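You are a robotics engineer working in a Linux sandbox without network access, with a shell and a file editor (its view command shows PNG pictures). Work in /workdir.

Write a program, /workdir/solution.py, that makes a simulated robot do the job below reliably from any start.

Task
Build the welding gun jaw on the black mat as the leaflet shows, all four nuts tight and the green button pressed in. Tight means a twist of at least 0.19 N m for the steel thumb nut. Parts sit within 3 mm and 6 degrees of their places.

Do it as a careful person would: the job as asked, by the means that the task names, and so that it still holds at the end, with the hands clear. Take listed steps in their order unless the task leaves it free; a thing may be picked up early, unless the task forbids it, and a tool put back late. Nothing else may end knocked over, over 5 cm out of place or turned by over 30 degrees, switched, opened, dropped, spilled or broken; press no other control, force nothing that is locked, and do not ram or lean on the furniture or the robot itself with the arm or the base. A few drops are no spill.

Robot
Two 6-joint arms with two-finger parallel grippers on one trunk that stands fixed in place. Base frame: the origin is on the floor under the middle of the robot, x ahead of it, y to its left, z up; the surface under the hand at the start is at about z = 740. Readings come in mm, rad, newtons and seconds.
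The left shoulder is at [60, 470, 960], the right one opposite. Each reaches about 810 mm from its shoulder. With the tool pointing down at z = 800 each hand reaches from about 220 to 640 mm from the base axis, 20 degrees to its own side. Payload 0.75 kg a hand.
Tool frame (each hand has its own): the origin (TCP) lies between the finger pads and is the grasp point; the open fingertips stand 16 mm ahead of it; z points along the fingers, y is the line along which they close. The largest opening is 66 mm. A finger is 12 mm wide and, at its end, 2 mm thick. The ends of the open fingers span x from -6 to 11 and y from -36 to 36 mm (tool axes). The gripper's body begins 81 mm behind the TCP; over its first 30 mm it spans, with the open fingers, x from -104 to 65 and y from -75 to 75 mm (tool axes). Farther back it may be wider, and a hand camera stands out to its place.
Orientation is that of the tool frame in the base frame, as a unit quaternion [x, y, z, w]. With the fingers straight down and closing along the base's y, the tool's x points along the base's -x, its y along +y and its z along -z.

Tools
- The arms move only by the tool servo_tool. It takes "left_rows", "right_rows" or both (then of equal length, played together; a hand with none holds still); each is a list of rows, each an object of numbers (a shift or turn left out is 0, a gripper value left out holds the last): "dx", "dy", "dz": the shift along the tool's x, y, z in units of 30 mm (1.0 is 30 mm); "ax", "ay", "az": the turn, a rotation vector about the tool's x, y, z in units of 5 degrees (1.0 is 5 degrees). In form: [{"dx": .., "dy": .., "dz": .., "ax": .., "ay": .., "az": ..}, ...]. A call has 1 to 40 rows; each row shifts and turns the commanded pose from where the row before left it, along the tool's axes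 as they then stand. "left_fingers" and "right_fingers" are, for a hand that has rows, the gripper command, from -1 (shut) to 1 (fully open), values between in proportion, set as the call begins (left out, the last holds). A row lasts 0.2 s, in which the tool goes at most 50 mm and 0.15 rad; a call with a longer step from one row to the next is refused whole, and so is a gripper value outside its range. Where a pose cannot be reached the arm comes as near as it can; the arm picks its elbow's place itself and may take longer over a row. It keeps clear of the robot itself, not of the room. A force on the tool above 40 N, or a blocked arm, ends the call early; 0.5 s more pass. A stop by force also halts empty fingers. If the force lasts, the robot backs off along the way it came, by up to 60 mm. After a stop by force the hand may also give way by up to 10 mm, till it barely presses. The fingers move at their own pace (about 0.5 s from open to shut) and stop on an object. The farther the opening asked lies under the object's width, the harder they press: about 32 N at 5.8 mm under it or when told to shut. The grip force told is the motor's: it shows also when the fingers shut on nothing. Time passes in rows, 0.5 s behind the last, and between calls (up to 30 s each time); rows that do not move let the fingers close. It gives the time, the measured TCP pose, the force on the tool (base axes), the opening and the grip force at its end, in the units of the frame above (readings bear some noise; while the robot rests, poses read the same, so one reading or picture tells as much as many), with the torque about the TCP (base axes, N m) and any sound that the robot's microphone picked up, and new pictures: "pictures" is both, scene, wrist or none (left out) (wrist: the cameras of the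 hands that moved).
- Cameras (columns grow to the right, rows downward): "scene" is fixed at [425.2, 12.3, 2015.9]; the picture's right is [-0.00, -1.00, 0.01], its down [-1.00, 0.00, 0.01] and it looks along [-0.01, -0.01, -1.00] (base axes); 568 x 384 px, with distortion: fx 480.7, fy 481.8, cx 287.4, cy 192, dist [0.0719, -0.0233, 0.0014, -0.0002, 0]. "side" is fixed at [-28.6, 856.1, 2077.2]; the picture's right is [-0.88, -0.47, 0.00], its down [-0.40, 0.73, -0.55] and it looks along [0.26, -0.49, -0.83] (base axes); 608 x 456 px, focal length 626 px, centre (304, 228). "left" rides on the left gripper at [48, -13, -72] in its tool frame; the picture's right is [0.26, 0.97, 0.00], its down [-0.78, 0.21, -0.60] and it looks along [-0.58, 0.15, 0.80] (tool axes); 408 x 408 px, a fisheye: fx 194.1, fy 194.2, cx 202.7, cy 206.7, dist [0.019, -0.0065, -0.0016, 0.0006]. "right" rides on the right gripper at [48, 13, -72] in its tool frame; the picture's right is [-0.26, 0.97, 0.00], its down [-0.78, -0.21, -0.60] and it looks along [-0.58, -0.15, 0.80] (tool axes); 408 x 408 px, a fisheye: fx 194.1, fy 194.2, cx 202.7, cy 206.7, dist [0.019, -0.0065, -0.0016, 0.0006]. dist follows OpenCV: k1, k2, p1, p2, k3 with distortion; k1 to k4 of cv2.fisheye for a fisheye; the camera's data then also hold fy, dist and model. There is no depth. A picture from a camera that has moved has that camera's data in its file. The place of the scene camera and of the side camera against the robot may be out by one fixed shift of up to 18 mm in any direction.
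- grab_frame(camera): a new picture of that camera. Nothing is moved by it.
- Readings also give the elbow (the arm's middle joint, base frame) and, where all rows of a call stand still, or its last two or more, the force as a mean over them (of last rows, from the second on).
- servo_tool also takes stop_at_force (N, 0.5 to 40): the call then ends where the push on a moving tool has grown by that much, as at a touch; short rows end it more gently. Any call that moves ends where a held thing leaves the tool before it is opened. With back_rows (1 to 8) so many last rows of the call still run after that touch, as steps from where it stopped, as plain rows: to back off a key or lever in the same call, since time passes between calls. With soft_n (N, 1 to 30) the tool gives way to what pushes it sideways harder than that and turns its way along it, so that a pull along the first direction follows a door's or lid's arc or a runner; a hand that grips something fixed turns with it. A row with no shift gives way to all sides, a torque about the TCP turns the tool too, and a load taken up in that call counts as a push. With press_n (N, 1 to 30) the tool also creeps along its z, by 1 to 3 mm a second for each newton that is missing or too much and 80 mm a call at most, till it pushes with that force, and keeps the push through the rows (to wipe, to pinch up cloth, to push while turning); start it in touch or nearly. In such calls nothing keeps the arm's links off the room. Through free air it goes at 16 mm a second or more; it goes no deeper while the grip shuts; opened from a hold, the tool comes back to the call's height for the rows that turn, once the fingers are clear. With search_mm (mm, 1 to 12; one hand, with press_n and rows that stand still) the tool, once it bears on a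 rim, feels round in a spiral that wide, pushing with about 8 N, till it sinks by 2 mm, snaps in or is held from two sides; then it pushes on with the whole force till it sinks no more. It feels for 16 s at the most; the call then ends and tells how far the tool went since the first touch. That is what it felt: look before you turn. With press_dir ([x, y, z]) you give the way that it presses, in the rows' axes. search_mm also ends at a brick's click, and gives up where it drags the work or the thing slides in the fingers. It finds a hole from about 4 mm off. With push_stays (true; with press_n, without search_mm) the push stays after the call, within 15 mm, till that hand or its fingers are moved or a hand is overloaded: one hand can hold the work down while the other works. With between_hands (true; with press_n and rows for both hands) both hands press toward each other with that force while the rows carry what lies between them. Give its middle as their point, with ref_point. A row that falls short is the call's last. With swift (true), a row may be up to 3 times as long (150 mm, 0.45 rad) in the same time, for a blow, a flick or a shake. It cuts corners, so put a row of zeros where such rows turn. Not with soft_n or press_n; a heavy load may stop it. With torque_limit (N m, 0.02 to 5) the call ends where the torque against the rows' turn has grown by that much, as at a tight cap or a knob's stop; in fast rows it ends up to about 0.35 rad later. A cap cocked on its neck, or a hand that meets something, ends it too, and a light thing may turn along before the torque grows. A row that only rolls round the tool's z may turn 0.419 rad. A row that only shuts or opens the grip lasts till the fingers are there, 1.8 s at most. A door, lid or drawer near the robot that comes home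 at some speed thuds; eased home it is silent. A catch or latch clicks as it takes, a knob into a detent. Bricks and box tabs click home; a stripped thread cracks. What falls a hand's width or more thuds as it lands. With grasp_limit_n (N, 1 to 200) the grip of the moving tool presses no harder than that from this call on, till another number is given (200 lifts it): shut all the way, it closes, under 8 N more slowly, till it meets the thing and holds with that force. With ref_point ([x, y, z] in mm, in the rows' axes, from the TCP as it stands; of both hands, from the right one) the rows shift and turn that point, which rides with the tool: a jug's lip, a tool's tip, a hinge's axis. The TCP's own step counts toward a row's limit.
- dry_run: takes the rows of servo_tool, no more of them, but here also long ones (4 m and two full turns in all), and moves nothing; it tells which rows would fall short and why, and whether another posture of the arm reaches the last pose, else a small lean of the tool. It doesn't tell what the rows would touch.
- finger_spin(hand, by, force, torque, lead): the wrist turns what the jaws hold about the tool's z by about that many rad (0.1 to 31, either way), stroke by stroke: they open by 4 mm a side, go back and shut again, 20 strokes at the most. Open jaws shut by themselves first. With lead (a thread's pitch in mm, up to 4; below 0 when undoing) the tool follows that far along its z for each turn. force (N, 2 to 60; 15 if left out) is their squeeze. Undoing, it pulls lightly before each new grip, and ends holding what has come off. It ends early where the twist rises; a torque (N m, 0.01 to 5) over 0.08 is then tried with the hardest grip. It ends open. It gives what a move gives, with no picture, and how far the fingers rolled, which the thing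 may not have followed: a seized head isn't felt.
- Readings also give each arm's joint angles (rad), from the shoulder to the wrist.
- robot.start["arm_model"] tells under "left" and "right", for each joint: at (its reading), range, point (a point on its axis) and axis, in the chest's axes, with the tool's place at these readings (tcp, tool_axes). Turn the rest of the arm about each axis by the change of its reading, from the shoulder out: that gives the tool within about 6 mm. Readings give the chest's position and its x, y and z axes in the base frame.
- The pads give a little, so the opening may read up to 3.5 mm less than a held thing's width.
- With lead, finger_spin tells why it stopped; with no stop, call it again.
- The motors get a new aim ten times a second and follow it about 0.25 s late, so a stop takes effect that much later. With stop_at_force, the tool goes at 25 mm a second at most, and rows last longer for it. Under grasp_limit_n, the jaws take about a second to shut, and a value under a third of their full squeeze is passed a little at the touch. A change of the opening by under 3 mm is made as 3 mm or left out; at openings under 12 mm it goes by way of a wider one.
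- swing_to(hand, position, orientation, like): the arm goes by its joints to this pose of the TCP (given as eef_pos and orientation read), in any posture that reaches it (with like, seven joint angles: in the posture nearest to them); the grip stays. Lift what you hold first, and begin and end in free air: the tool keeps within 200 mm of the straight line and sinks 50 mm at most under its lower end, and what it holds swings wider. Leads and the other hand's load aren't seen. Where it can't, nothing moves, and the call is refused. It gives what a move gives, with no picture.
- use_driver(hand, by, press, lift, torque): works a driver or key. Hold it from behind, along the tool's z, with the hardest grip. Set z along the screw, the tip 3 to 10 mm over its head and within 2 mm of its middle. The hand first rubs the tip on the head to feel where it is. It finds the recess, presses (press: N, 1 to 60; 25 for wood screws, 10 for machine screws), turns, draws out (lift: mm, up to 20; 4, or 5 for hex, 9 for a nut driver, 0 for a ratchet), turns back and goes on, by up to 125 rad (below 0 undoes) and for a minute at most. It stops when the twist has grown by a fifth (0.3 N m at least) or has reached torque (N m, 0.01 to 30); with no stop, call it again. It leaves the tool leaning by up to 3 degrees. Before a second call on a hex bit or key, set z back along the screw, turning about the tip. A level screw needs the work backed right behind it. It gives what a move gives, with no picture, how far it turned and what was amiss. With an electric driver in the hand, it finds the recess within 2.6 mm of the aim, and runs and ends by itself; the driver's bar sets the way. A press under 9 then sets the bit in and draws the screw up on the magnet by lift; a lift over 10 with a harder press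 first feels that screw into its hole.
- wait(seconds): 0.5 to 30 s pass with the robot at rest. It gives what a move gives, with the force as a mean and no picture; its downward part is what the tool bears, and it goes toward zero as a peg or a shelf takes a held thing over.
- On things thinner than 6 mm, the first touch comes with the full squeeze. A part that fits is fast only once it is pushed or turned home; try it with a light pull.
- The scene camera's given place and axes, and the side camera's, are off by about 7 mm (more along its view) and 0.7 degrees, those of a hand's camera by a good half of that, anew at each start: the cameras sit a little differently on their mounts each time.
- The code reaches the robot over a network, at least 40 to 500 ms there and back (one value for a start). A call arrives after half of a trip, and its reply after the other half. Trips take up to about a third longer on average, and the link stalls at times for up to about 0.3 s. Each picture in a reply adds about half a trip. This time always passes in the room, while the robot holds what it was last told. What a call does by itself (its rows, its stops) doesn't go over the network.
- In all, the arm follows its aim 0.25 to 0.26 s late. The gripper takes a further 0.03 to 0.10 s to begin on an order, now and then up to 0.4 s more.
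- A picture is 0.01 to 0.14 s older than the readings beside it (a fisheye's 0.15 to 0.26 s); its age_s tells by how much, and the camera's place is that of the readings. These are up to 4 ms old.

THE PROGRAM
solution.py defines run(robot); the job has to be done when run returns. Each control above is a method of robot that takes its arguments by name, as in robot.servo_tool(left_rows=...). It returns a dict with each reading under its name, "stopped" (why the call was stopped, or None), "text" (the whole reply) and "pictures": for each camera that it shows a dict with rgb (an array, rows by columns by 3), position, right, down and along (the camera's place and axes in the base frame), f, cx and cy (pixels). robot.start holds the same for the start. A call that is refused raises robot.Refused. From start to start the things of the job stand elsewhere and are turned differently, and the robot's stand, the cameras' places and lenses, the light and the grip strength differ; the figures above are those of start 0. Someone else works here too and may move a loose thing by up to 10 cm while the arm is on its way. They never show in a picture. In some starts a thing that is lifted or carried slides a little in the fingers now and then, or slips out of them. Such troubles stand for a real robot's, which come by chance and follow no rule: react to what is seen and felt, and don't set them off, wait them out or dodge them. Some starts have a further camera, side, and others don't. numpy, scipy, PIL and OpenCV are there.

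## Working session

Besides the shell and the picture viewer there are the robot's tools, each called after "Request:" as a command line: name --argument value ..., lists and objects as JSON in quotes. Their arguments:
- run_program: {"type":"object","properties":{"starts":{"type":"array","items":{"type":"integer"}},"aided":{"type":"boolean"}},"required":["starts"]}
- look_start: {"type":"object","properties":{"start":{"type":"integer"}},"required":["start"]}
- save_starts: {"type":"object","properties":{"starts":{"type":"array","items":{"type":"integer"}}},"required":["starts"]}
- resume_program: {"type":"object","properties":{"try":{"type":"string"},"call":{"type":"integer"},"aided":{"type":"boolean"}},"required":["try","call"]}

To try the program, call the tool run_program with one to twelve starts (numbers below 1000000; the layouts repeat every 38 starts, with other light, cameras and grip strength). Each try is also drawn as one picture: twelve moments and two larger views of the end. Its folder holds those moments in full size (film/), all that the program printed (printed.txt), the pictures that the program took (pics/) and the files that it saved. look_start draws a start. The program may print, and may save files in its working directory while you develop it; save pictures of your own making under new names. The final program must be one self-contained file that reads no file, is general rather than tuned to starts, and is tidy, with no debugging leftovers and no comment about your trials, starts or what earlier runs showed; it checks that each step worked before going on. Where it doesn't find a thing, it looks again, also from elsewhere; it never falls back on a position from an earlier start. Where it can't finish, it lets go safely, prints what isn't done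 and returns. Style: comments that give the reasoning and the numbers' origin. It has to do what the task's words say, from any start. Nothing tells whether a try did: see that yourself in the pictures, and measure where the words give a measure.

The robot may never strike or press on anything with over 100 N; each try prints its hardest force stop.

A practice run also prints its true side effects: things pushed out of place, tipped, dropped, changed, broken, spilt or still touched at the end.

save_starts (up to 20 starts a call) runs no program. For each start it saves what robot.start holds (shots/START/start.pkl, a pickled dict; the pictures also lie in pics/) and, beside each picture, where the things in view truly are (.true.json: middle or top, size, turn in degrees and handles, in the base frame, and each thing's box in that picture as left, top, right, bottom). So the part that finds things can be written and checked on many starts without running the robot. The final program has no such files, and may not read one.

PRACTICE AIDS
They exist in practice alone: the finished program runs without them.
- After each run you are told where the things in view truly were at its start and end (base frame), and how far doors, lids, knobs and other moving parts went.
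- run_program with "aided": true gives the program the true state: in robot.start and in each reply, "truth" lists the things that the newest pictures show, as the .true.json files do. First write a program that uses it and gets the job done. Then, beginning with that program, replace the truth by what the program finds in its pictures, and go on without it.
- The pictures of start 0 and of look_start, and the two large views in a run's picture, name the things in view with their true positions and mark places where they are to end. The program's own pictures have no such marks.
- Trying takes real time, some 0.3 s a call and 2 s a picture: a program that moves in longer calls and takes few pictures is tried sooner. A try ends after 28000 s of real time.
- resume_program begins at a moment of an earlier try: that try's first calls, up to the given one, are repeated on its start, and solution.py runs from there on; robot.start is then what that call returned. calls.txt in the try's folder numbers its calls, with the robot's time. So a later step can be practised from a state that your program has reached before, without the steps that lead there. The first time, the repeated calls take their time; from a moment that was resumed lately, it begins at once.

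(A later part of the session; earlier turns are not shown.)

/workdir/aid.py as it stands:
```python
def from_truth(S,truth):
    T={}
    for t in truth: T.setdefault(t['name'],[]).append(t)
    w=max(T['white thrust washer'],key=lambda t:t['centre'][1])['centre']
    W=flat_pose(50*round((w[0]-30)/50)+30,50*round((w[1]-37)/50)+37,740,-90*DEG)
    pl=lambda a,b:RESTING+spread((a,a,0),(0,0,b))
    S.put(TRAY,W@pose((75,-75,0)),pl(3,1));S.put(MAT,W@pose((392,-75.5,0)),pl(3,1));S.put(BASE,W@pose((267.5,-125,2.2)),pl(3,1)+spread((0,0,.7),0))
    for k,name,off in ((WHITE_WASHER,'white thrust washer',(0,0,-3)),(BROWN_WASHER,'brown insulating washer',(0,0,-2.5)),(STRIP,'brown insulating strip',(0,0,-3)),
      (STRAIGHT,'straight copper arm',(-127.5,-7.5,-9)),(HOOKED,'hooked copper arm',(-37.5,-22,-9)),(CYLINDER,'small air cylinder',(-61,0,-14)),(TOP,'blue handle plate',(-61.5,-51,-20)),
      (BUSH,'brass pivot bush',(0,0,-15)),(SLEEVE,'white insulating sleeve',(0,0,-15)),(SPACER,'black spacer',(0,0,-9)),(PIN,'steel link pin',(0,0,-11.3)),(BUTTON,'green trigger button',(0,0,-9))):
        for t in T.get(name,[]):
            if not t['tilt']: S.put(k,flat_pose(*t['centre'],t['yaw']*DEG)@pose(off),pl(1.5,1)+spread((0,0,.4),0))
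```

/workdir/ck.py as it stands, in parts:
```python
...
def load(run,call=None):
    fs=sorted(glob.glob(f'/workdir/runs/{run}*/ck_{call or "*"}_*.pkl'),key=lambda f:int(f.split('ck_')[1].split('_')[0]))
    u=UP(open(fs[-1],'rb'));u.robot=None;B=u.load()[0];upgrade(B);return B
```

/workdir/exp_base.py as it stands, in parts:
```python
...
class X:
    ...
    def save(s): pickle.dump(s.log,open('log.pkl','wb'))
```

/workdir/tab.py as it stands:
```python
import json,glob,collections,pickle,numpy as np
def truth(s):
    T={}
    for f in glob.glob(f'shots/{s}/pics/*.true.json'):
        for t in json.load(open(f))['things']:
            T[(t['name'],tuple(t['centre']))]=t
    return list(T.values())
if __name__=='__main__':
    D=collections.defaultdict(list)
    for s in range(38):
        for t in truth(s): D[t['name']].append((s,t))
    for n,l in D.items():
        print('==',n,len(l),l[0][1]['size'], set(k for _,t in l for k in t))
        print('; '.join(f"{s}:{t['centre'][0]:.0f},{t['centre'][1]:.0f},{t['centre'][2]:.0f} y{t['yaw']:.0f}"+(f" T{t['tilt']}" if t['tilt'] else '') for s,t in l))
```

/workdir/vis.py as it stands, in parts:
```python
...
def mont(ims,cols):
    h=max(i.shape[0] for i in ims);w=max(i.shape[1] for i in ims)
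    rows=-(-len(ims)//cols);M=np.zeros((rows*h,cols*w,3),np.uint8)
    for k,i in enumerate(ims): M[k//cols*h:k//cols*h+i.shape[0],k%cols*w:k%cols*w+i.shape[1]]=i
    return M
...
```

View /workdir/v/a.png

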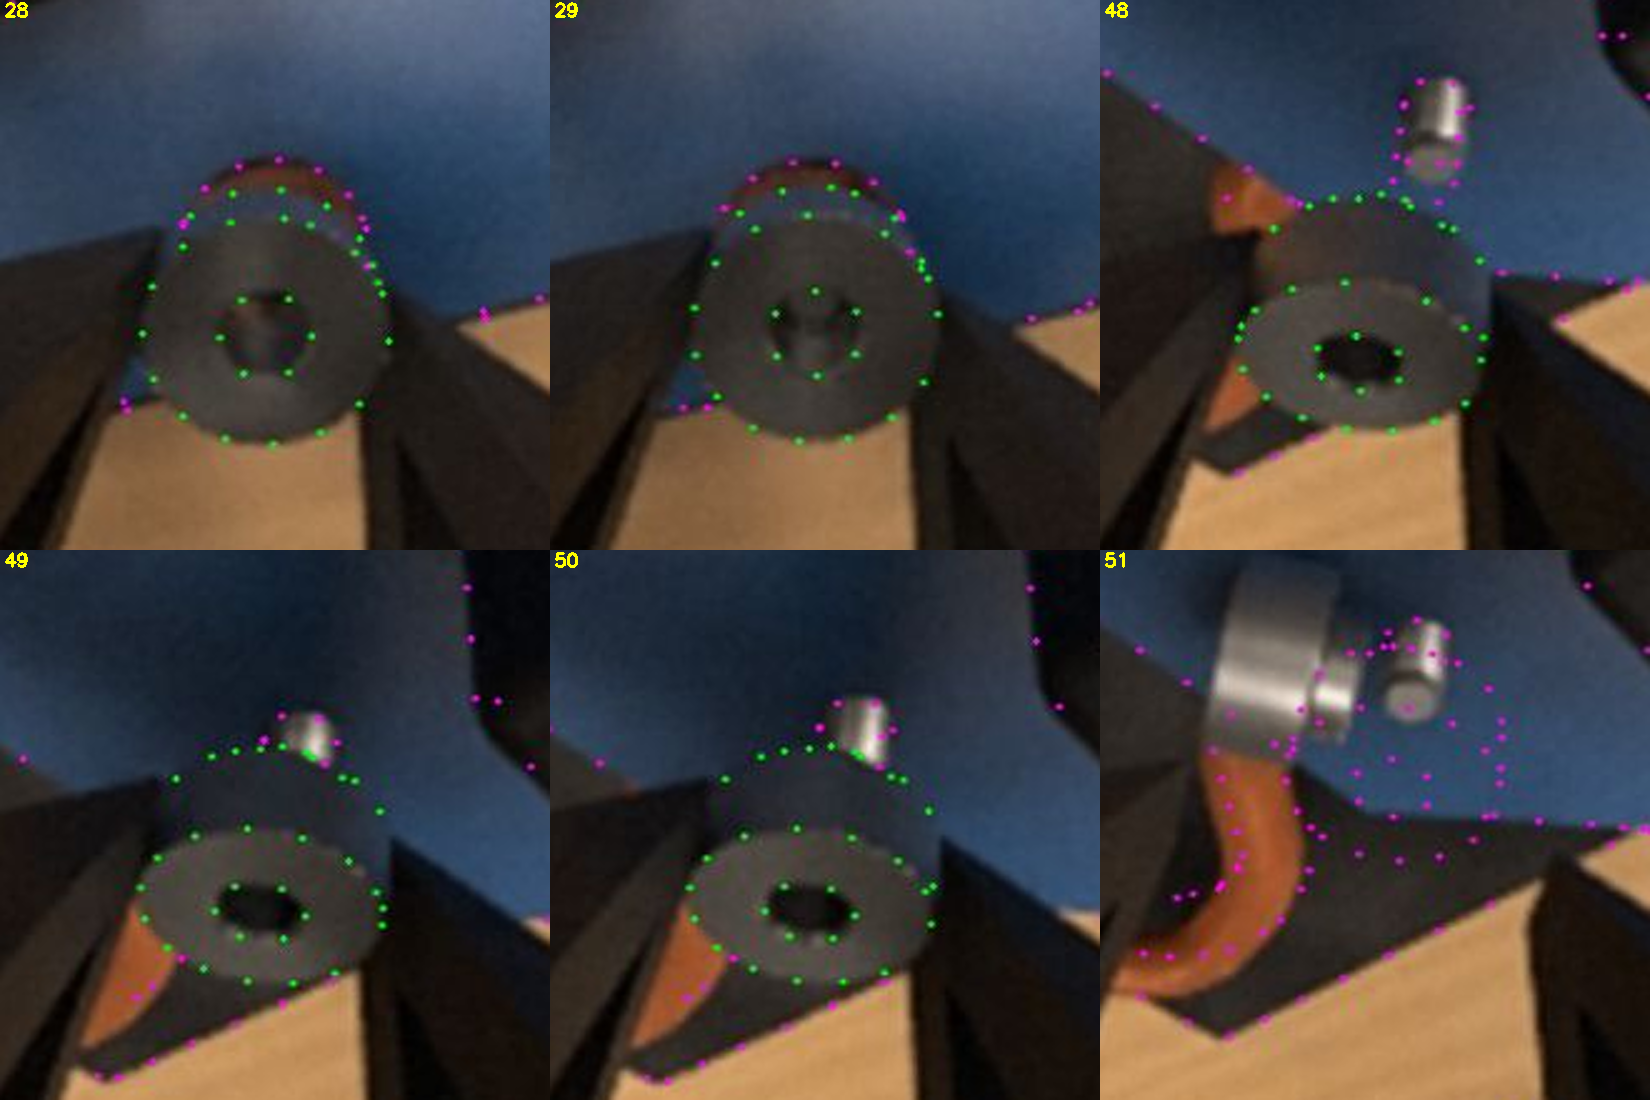

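```bash
cd /workdir; ls runs | head -40; grep -n "SEAT\|gate" runs/01[3-9]*/log.txt | head -30 | cut -c1-140; grep -n "    o" runs/032_start1/log.txt | head -12 | cut -c1-100
```

```text
003_start0
004_start20
005_start20
006_start11
006_start26
006_start27
006_start6
007_start11
007_start27
008_start41
008_start42
009_start41
010_start41
011_start41
012_start0
012_start1
012_start10
012_start11
012_start2
012_start3
012_start4
012_start5
012_start6
012_start7
012_start8
012_start9
013_start1
013_start20
014_start1
015_start20
016_start1
016_start2
017_start1
018_start1
019_start1
020_start1
021_start1
022_start1
023_start1
024_start1
runs/013_start1/log.txt:3:[28 88s] SEAT brass bush
runs/013_start1/log.txt:21:[40 151s] SEAT white sleeve
runs/013_start1/log.txt:40:[53 185s] SEAT white sleeve
runs/013_start1/log.txt:58:[66 220s] SEAT white washer
runs/013_start1/log.txt:77:[79 254s] SEAT brown strip
runs/013_start1/log.txt:97:[97 312s] SEAT straight arm
runs/013_start20/log.txt:3:[28 97s] SEAT brass bush
runs/014_start1/log.txt:2:[97 0s] SEAT straight arm
runs/014_start1/log.txt:48:[127 406s] SEAT hooked arm
runs/016_start1/log.txt:3:[28 88s] SEAT brass bush
runs/016_start1/log.txt:21:[41 155s] SEAT white sleeve
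runs/016_start1/log.txt:39:[53 187s] SEAT white sleeve
runs/016_start1/log.txt:57:[66 222s] SEAT white washer
runs/016_start1/log.txt:76:[80 257s] SEAT brown strip
runs/016_start1/log.txt:96:[98 314s] SEAT straight arm
runs/016_start1/log.txt:114:[111 346s] SEAT hooked arm
runs/016_start2/log.txt:3:[28 88s] SEAT brass bush
runs/016_start2/log.txt:21:[41 154s] SEAT white sleeve
runs/016_start2/log.txt:50:[65 215s] SEAT white sleeve
runs/016_start2/log.txt:69:[78 253s] SEAT white washer
runs/016_start2/log.txt:88:[91 290s] SEAT brown strip
runs/017_start1/log.txt:2:[140 0s] SEAT hooked arm
runs/017_start1/log.txt:30:[167 513s] SEAT white washer
runs/017_start1/log.txt:49:[182 555s] SEAT brown strip
runs/017_start1/log.txt:67:[198 605s] SEAT air cylinder
runs/017_start1/log.txt:88:[211 642s] SEAT black spacer
3:[301 911s]    o0 l 0.78 s1.3 n5 F[ 0.88 -0.87  2.02] w66.0 z812 cpu0.1
4:[302 915s]    o1 l 0.85 s1.3 n5 F[-2.37  4.68  0.77] w66.0 z806 cpu0.1
7:[303 918s]    o2 l 0.88 s1.4 n4 F[-2.72  3.44  0.78] w40.0 z792 cpu0.1
8:[304 920s]    o3 l 0.78 s0.9 n4 F[-0.17  0.4   3.2 ] w39.8 z759 cpu0.0
10:[307 925s]    o4 l 0.88 s1.1 n4 F[ 0.73 -0.96 -3.03] w23.5 z794 cpu0.1
12:[308 928s]    o5 l 0.77 s1.2 n6 F[-4.81  5.28 -0.23] w23.5 z838 cpu0.1
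14:[309 930s]    o6 l 0.79 s2.0 n6 F[ 1.01 -1.22  1.25] w23.5 z825 cpu0.0
16:[310 932s]    o7 l 0.80 s1.0 n6 F[ 0.17 -0.93 10.75] w23.5 z820 cpu0.1
18:[312 936s]    o8 l 0.78 s1.5 n6 F[-0.66  0.2  -2.6 ] w40.6 z840 cpu0.1
23:[313 942s]    o9 l 0.85 s1.7 n6 F[-4.79  5.32 -0.35] w36.5 z854 cpu0.1
25:[314 944s]    o10 l 0.89 s1.2 n6 F[ 0.9  -1.33  1.32] w36.5 z822 cpu0.0
29:[318 970s]    o11 l 0.85 s1.3 n6 F[-2.28  1.93  0.33] w35.5 z822 cpu0.0
```

```bash
cd /workdir; sed -n 3,40p runs/016_start1/log.txt | cut -c1-120 | grep "    o"; python3 - <<'E'
import cv2,vis
ims=[]
for r,k in (('016_start1',5),('016_start1',14),('016_start2',5),('016_start2',16)):
    im=cv2.imread(f'runs/{r}/o{k:03d}.jpg')[30:630,100:740,::-1].copy();im=cv2.resize(im,None,fx=1.4,fy=1.4,interpolation=cv2.INTER_CUBIC);cv2.putText(im,str(k),(4,16),0,.6,(255,255,0),2);ims.append(im)
vis.save('a',vis.mont(ims,2))
E
```

```text
[29 122s]    o0 l 0.77 s1.1 n1 F[-5.3   0.71  0.48] w66.0 z817 cpu0.0
[30 125s]    o1 l 0.93 s1.5 n1 F[ 6.93 -1.37 -1.58] w66.0 z812 cpu0.0
[31 130s]    o2 l 0.87 s0.8 n2 F[ 1.55 -0.01  1.7 ] w34.0 z804 cpu0.0
[32 132s]    o3 l 0.79 s2.0 n3 F[-5.35  0.58  1.48] w34.0 z768 cpu0.0
[35 137s]    o4 l 0.92 s0.7 n3 F[-1.18  0.21 -3.43] w16.9 z808 cpu0.0
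[36 144s]    o5 l 0.86 s1.2 n6 F[-6.57  8.25 -0.72] w16.9 z851 cpu0.1
[37 146s]    o6 l 0.85 s1.8 n6 F[ 2.08 -2.29  1.14] w16.9 z835 cpu0.1
[38 148s]    o7 l 0.87 s1.4 n6 F[-1.45  0.7   1.3 ] w16.9 z831 cpu0.1
[41 155s]    o8 l 0.82 s1.7 n5 F[ 0.35 -0.45 -2.84] w33.8 z804 cpu0.0
[42 160s]    o9 l 0.85 s1.5 n5 F[ 1.3  -1.24  1.78] w65.9 z833 cpu0.0
[43 164s]    o10 l 0.85 s1.0 n5 F[-1.32  1.68  0.97] w65.9 z831 cpu0.0
[44 167s]    o11 l 0.84 s1.0 n5 F[-4.1   2.99  0.51] w28.9 z821 cpu0.1
[45 169s]    o12 l 0.80 s1.2 n6 F[ 0.86 -1.05  1.84] w28.9 z789 cpu0.0
[47 173s]    o13 l 0.84 s1.4 n5 F[-0.68  0.29 -2.92] w11.9 z822 cpu0.0
[48 176s]    o14 l 0.90 s1.3 n5 F[-4.45  4.67 -0.13] w11.9 z850 cpu0.1
[49 178s]    o15 l 0.89 s0.9 n5 F[ 0.73 -1.33  1.87] w11.9 z839 cpu0.0
[50 180s]    o16 l 0.89 s1.7 n5 F[-0.41  1.01  2.  ] w11.8 z828 cpu0.0
[53 187s]    o17 l 0.85 s1.7 n4 F[-0.01  0.94 -2.83] w28.8 z804 cpu0.0
[54 191s]    o18 l 0.91 s1.7 n7 F[ 0.95 -1.3   1.71] w65.8 z816 cpu0.1
```

View /workdir/v/a.png

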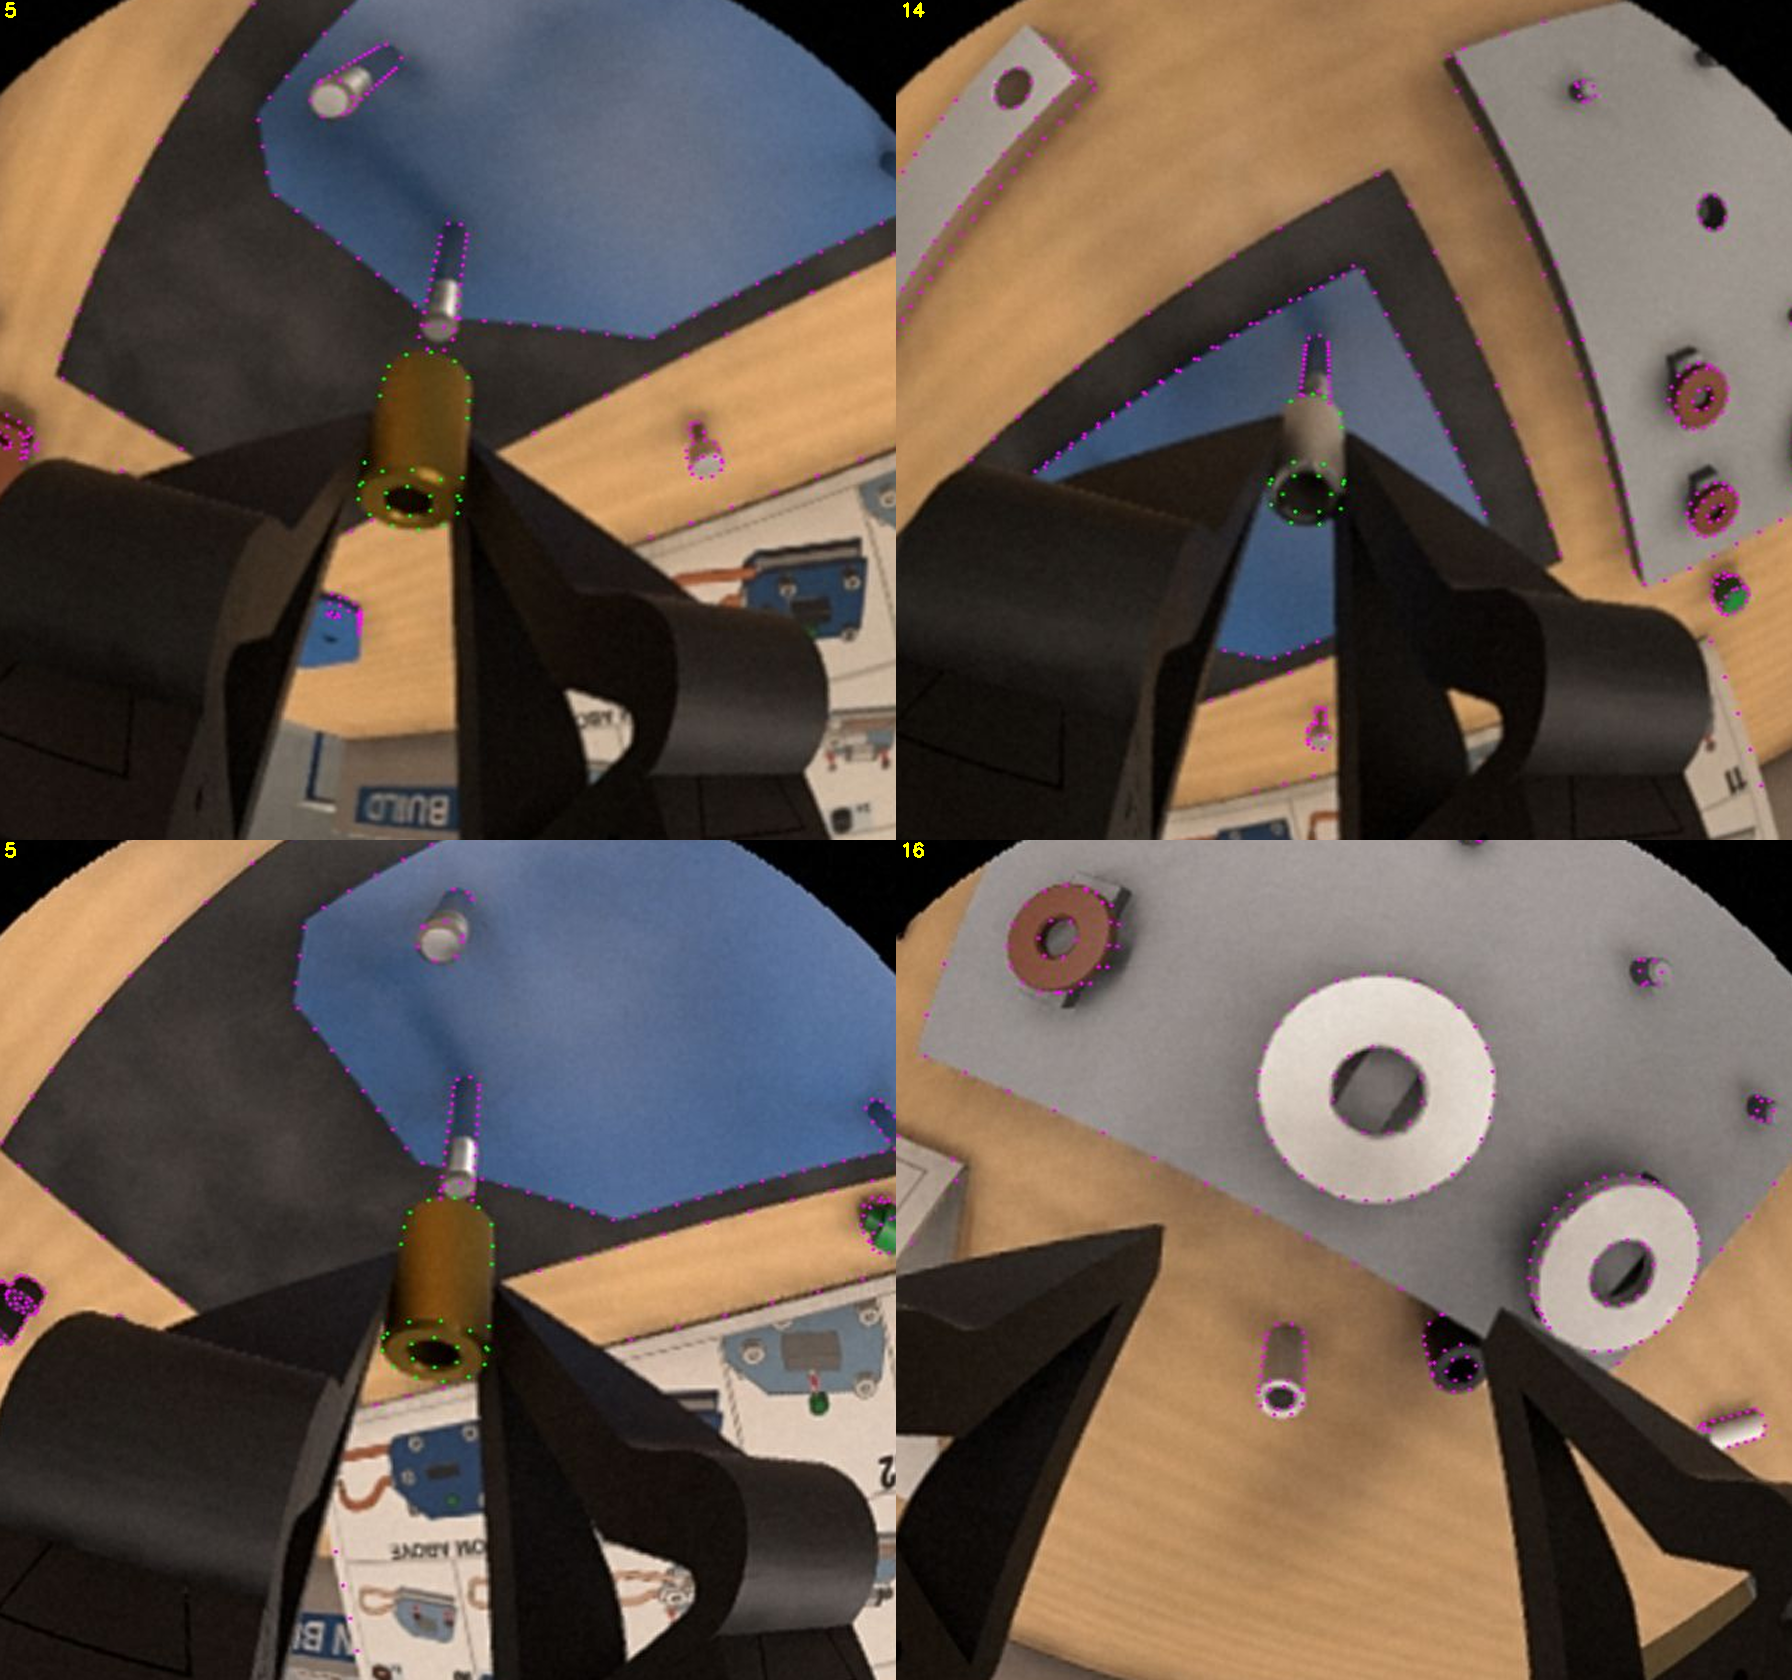

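```bash
cd /workdir; cp -r src src_bak1; cat t24.py; cat dev.py | head -60; python3 - <<'E'
import json,glob
for s in (0,4,9,34,29,31,1):
    f=glob.glob(f'/workdir/shots/{s}/**/*scene*.true.json',recursive=True)
    d=json.load(open(f[0]))
    d=d if isinstance(d,list) else d.get('things',d)
    if s==0: print([ (t.get('name'),list(t)) for t in d][:2]); print([t for t in d if 'button' in t['name'] or 'mat' in t['name']])
E
```

```text
from dev import *
import tab
exec(open('aid.py').read())
F=Fake(0)
res=[]
for s in range(38):
    S=Scene();arms=[Arm(F,S,h) for h in('left','right')];from_truth(S,tab.truth(s));B=S.one(BASE).T
    def need(p,free,a):
        P=apply(B,p)
        for t in range(0,62,2):
            for sg in(1,-1):
                if free: az=np.arctan2(*(P-a.tool.shoulder)[1::-1]);R=rot(Z*az)@rot(-Y*t*DEG)@DOWN
                else: R=B[:3,:3]@rot(Y*sg*t*DEG)@DOWN
                q=a.tool.solve(pose(P,R)@pose((0,0,-10)))
                if q[2]>LOWEST[2] and q[4]>LOWEST[4]: return t
        return 99
    out=[]
    for n,p,free in(('A',(0,0,75),1),('B',(95,0,75),1),('P',(120,50,75),1),('C',(-5,100,75),1),('pin',(120,100,50),1),('but',(50,95,65),1),('strip',(47,0,70),0),('hook',(120,50,75),0),('cyl',(47,100,80),0),('top',(59,48,90),0)):
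        out.append(f"{n} {need(p,free,arms[0]):2d}/{need(p,free,arms[1]):2d}")
    res.append((B[0,3],B[1,3],s,' '.join(out)))
for x,y,s,o in sorted(res): print(f'{s:2d} {x:.0f},{y:4.0f} {o}')
import glob,pickle,json,sys,time,os
os.environ.setdefault('OPENBLAS_NUM_THREADS','1')
def _load():
    src=''.join(open(f).read() for f in sorted(glob.glob('/workdir/src/*.py')))
    if not os.path.exists('/workdir/built.py') or open('/workdir/built.py').read()!=src: open('/workdir/built.py','w').write(src)
_load()
from built import *
import vis
np.set_printoptions(precision=2,suppress=True,linewidth=170)
def draw(v,S,things=None,s=2,col=(255,0,255),im=None):
    if im is None: im=cv2.resize(v.rgb,None,fx=s,fy=s,interpolation=cv2.INTER_CUBIC)
    for _,t,L in S.sightings(v,S.things if things is None else things,farthest=700,least=1):
        for p in v.pixels(L['points']):
            cv2.circle(im,tuple(np.round(((p+.5)*s-.5)*4).astype(int)),2,col,-1,cv2.LINE_AA,2)
    return im
def rect(v,T,x0,x1,y0,y1,z=0,res=0.25,grid=10):
    a,b=np.meshgrid(np.arange(x0,x1,res),np.arange(y1,y0,-res))
    P=apply(T,np.stack([a,b,a*0+z],-1));m=v.pixels(P).astype(np.float32)
    im=cv2.remap(v.rgb,m,None,cv2.INTER_CUBIC)
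    if grid:
        for x in range(int(np.ceil(x0/grid))*grid,int(x1),grid):
            for y in range(int(np.ceil(y0/grid))*grid,int(y1),grid):
                cv2.circle(im,(int(round((x-x0)/res)),int(round((y1-y)/res))),2 if x or y else 4,(0,255,0) if x%(5*grid) or y%(5*grid) else (255,0,0),-1)
    return im
class Fake:
    def __init__(s,n): s.start=pickle.load(open(f'/workdir/shots/{n}/start.pkl','rb')) if isinstance(n,int) else n
def survey_data(s):
    return pickle.load(open(sorted(glob.glob(f'/workdir/runs/*_start{s}/survey.pkl'))[0],'rb'))
def replay(s):
    d=survey_data(s);S=Scene();F=Fake(d['start']);arms={h:Arm(F,S,h) for h in('left','right')}
    for side,r in d['log']:
        arms[side].read(r);S.take(arms[side],r['pictures'][side])
    return S,arms,d
def big(s):
    d=survey_data(s);S=Finder();F=Fake(d['start']);arms={h:Arm(F,S,h) for h in('left','right')}
    for side,r in d['log']:
        arms[side].read(r);S.take(arms[side],r['pictures'][side])
    for a in arms.values():
        vs=[v for v in S.views if v.arm is a];a.wood=wood_colour(vs);S.calibrate(vs[:2])
    assert S.find_furniture()
    for k in S.lacking((MAT,TRAY,STRAIGHT,HOOKED,TOP,STRIP,CYLINDER,RACK,LEAFLET)): print('   MISSING',k.name)
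    return S,arms,d
[('brown insulating strip', ['name', 'centre', 'size', 'yaw', 'tilt', 'foot_top_z', 'box']), ('white insulating sleeve', ['name', 'centre', 'size', 'yaw', 'tilt', 'foot_top_z', 'box'])]
[{'name': 'green trigger button', 'centre': [671.0, 88.0, 749.0], 'size': [20.0, 20.0, 19.0], 'yaw': 108.0, 'tilt': 0, 'foot_top_z': [740.0, 759.0], 'box': [250, 89, 258, 98]}]
```

```bash
cd /workdir; python3 t24.py; sed -n 1,60p aid.py; sed -n 1,30p tab.py
```

```text
20 355, 120 A  0/18 B  0/ 0 P  0/ 0 C  0/34 pin  6/ 6 but  0/20 strip  0/ 8 hook  0/ 0 cyl  0/28 top  0/14
30 405,  20 A  0/ 2 B 16/ 0 P 28/ 0 C 10/20 pin 38/ 0 but 20/ 8 strip  4/ 0 hook 36/ 0 cyl 30/14 top 20/ 0
36 405,  20 A  0/ 2 B 16/ 0 P 28/ 0 C 10/20 pin 38/ 0 but 20/ 8 strip  4/ 0 hook 36/ 0 cyl 30/14 top 20/ 0
 1 405,  70 A  0/14 B  4/ 0 P 18/ 0 C  2/32 pin 26/ 6 but 10/18 strip  0/ 4 hook 22/ 0 cyl 16/28 top  6/12
 2 405,  70 A  0/14 B  4/ 0 P 18/ 0 C  2/32 pin 26/ 6 but 10/18 strip  0/ 4 hook 22/ 0 cyl 16/28 top  6/12
10 405,  70 A  0/14 B  4/ 0 P 18/ 0 C  2/32 pin 26/ 6 but 10/18 strip  0/ 4 hook 22/ 0 cyl 16/28 top  6/12
 8 405, 120 A  0/26 B  0/ 4 P  6/ 6 C  0/44 pin 16/14 but  2/30 strip  0/16 hook  8/ 8 cyl  2/44 top  0/24
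18 405, 120 A  0/26 B  0/ 4 P  6/ 6 C  0/44 pin 16/14 but  2/30 strip  0/16 hook  8/ 8 cyl  2/44 top  0/24
28 405, 120 A  0/26 B  0/ 4 P  6/ 6 C  0/44 pin 16/14 but  2/30 strip  0/16 hook  8/ 8 cyl  2/44 top  0/24
 3 405, 170 A  0/40 B  0/14 P  0/18 C  0/99 pin  6/26 but  0/42 strip  0/32 hook  0/22 cyl  0/99 top  0/40
22 405, 170 A  0/40 B  0/14 P  0/18 C  0/99 pin  6/26 but  0/42 strip  0/32 hook  0/22 cyl  0/99 top  0/40
25 405, 170 A  0/40 B  0/14 P  0/18 C  0/99 pin  6/26 but  0/42 strip  0/32 hook  0/22 cyl  0/99 top  0/40
26 405, 170 A  0/40 B  0/14 P  0/18 C  0/99 pin  6/26 but  0/42 strip  0/32 hook  0/22 cyl  0/99 top  0/40
35 405, 170 A  0/40 B  0/14 P  0/18 C  0/99 pin  6/26 but  0/42 strip  0/32 hook  0/22 cyl  0/99 top  0/40
16 405, 220 A  0/58 B  0/26 P  0/28 C  0/99 pin  0/38 but  0/60 strip  0/48 hook  0/36 cyl  0/99 top  0/60
37 405, 220 A  0/58 B  0/26 P  0/28 C  0/99 pin  0/38 but  0/60 strip  0/48 hook  0/36 cyl  0/99 top  0/60
23 455,  70 A  0/22 B 12/ 2 P 26/ 6 C 12/42 pin 36/16 but 20/28 strip  2/14 hook 36/ 8 cyl 34/50 top 20/24
24 455,  70 A  0/22 B 12/ 2 P 26/ 6 C 12/42 pin 36/16 but 20/28 strip  2/14 hook 36/ 8 cyl 34/50 top 20/24
33 455,  70 A  0/22 B 12/ 2 P 26/ 6 C 12/42 pin 36/16 but 20/28 strip  2/14 hook 36/ 8 cyl 34/50 top 20/24
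 5 455, 120 A  0/34 B  2/12 P 16/16 C  4/58 pin 26/24 but 12/40 strip  0/28 hook 22/22 cyl 20/99 top  6/40
21 455, 120 A  0/34 B  2/12 P 16/16 C  4/58 pin 26/24 but 12/40 strip  0/28 hook 22/22 cyl 20/99 top  6/40
32 455, 120 A  0/34 B  2/12 P 16/16 C  4/58 pin 26/24 but 12/40 strip  0/28 hook 22/22 cyl 20/99 top  6/40
 6 455, 170 A  0/48 B  0/22 P  6/26 C  0/99 pin 16/36 but  4/54 strip  0/44 hook  8/36 cyl  6/99 top  0/60
14 455, 170 A  0/48 B  0/22 P  6/26 C  0/99 pin 16/36 but  4/54 strip  0/44 hook  8/36 cyl  6/99 top  0/60
15 455, 170 A  0/48 B  0/22 P  6/26 C  0/99 pin 16/36 but  4/54 strip  0/44 hook  8/36 cyl  6/99 top  0/60
17 455, 170 A  0/48 B  0/22 P  6/26 C  0/99 pin 16/36 but  4/54 strip  0/44 hook  8/36 cyl  6/99 top  0/60
27 455, 170 A  0/48 B  0/22 P  6/26 C  0/99 pin 16/36 but  4/54 strip  0/44 hook  8/36 cyl  6/99 top  0/60
13 455, 220 A  0/99 B  0/34 P  0/38 C  0/99 pin  8/50 but  0/99 strip  0/99 hook  0/56 cyl  0/99 top  0/99
29 505,  20 A 12/20 B 32/ 2 P 50/ 8 C 32/42 pin 99/18 but 42/30 strip 30/14 hook 99/12 cyl 99/99 top 56/28
31 505,  20 A 12/20 B 32/ 2 P 50/ 8 C 32/42 pin 99/18 but 42/30 strip 30/14 hook 99/12 cyl 99/99 top 56/28
 0 505,  70 A  2/30 B 20/10 P 36/16 C 22/56 pin 50/26 but 32/40 strip 16/28 hook 99/26 cyl 99/99 top 38/44
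 4 505,  70 A  2/30 B 20/10 P 36/16 C 22/56 pin 50/26 but 32/40 strip 16/28 hook 99/26 cyl 99/99 top 38/44
 9 505,  70 A  2/30 B 20/10 P 36/16 C 22/56 pin 50/26 but 32/40 strip 16/28 hook 99/26 cyl 99/99 top 38/44
34 505,  70 A  2/30 B 20/10 P 36/16 C 22/56 pin 50/26 but 32/40 strip 16/28 hook 99/26 cyl 99/99 top 38/44
 7 505, 170 A  0/99 B  2/32 P 16/36 C  8/99 pin 26/50 but 14/99 strip  0/99 hook 26/99 cyl 32/99 top 10/99
11 505, 170 A  0/99 B  2/32 P 16/36 C  8/99 pin 26/50 but 14/99 strip  0/99 hook 26/99 cyl 32/99 top 10/99
12 505, 220 A  0/99 B  0/44 P  8/50 C  2/99 pin 18/99 but  8/99 strip  0/99 hook 12/99 cyl 18/99 top  0/99
19 505, 220 A  0/99 B  0/44 P  8/50 C  2/99 pin 18/99 but  8/99 strip  0/99 hook 12/99 cyl 18/99 top  0/99
def from_truth(S,truth):
    T={}
    for t in truth: T.setdefault(t['name'],[]).append(t)
    w=max(T['white thrust washer'],key=lambda t:t['centre'][1])['centre']
    W=flat_pose(50*round((w[0]-30)/50)+30,50*round((w[1]-37)/50)+37,740,-90*DEG)
    pl=lambda a,b:RESTING+spread((a,a,0),(0,0,b))
    S.put(TRAY,W@pose((75,-75,0)),pl(3,1));S.put(MAT,W@pose((392,-75.5,0)),pl(3,1));S.put(BASE,W@pose((267.5,-125,2.2)),pl(3,1)+spread((0,0,.7),0))
    for k,name,off in ((WHITE_WASHER,'white thrust washer',(0,0,-3)),(BROWN_WASHER,'brown insulating washer',(0,0,-2.5)),(STRIP,'brown insulating strip',(0,0,-3)),
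      (STRAIGHT,'straight copper arm',(-127.5,-7.5,-9)),(HOOKED,'hooked copper arm',(-37.5,-22,-9)),(CYLINDER,'small air cylinder',(-61,0,-14)),(TOP,'blue handle plate',(-61.5,-51,-20)),
      (BUSH,'brass pivot bush',(0,0,-15)),(SLEEVE,'white insulating sleeve',(0,0,-15)),(SPACER,'black spacer',(0,0,-9)),(PIN,'steel link pin',(0,0,-11.3)),(BUTTON,'green trigger button',(0,0,-9))):
        for t in T.get(name,[]):
            if not t['tilt']: S.put(k,flat_pose(*t['centre'],t['yaw']*DEG)@pose(off),pl(1.5,1)+spread((0,0,.4),0))
import json,glob,collections,pickle,numpy as np
def truth(s):
    T={}
    for f in glob.glob(f'shots/{s}/pics/*.true.json'):
        for t in json.load(open(f))['things']:
            T[(t['name'],tuple(t['centre']))]=t
    return list(T.values())
if __name__=='__main__':
    D=collections.defaultdict(list)
    for s in range(38):
        for t in truth(s): D[t['name']].append((s,t))
    for n,l in D.items():
        print('==',n,len(l),l[0][1]['size'], set(k for _,t in l for k in t))
        print('; '.join(f"{s}:{t['centre'][0]:.0f},{t['centre'][1]:.0f},{t['centre'][2]:.0f} y{t['yaw']:.0f}"+(f" T{t['tilt']}" if t['tilt'] else '') for s,t in l))
```

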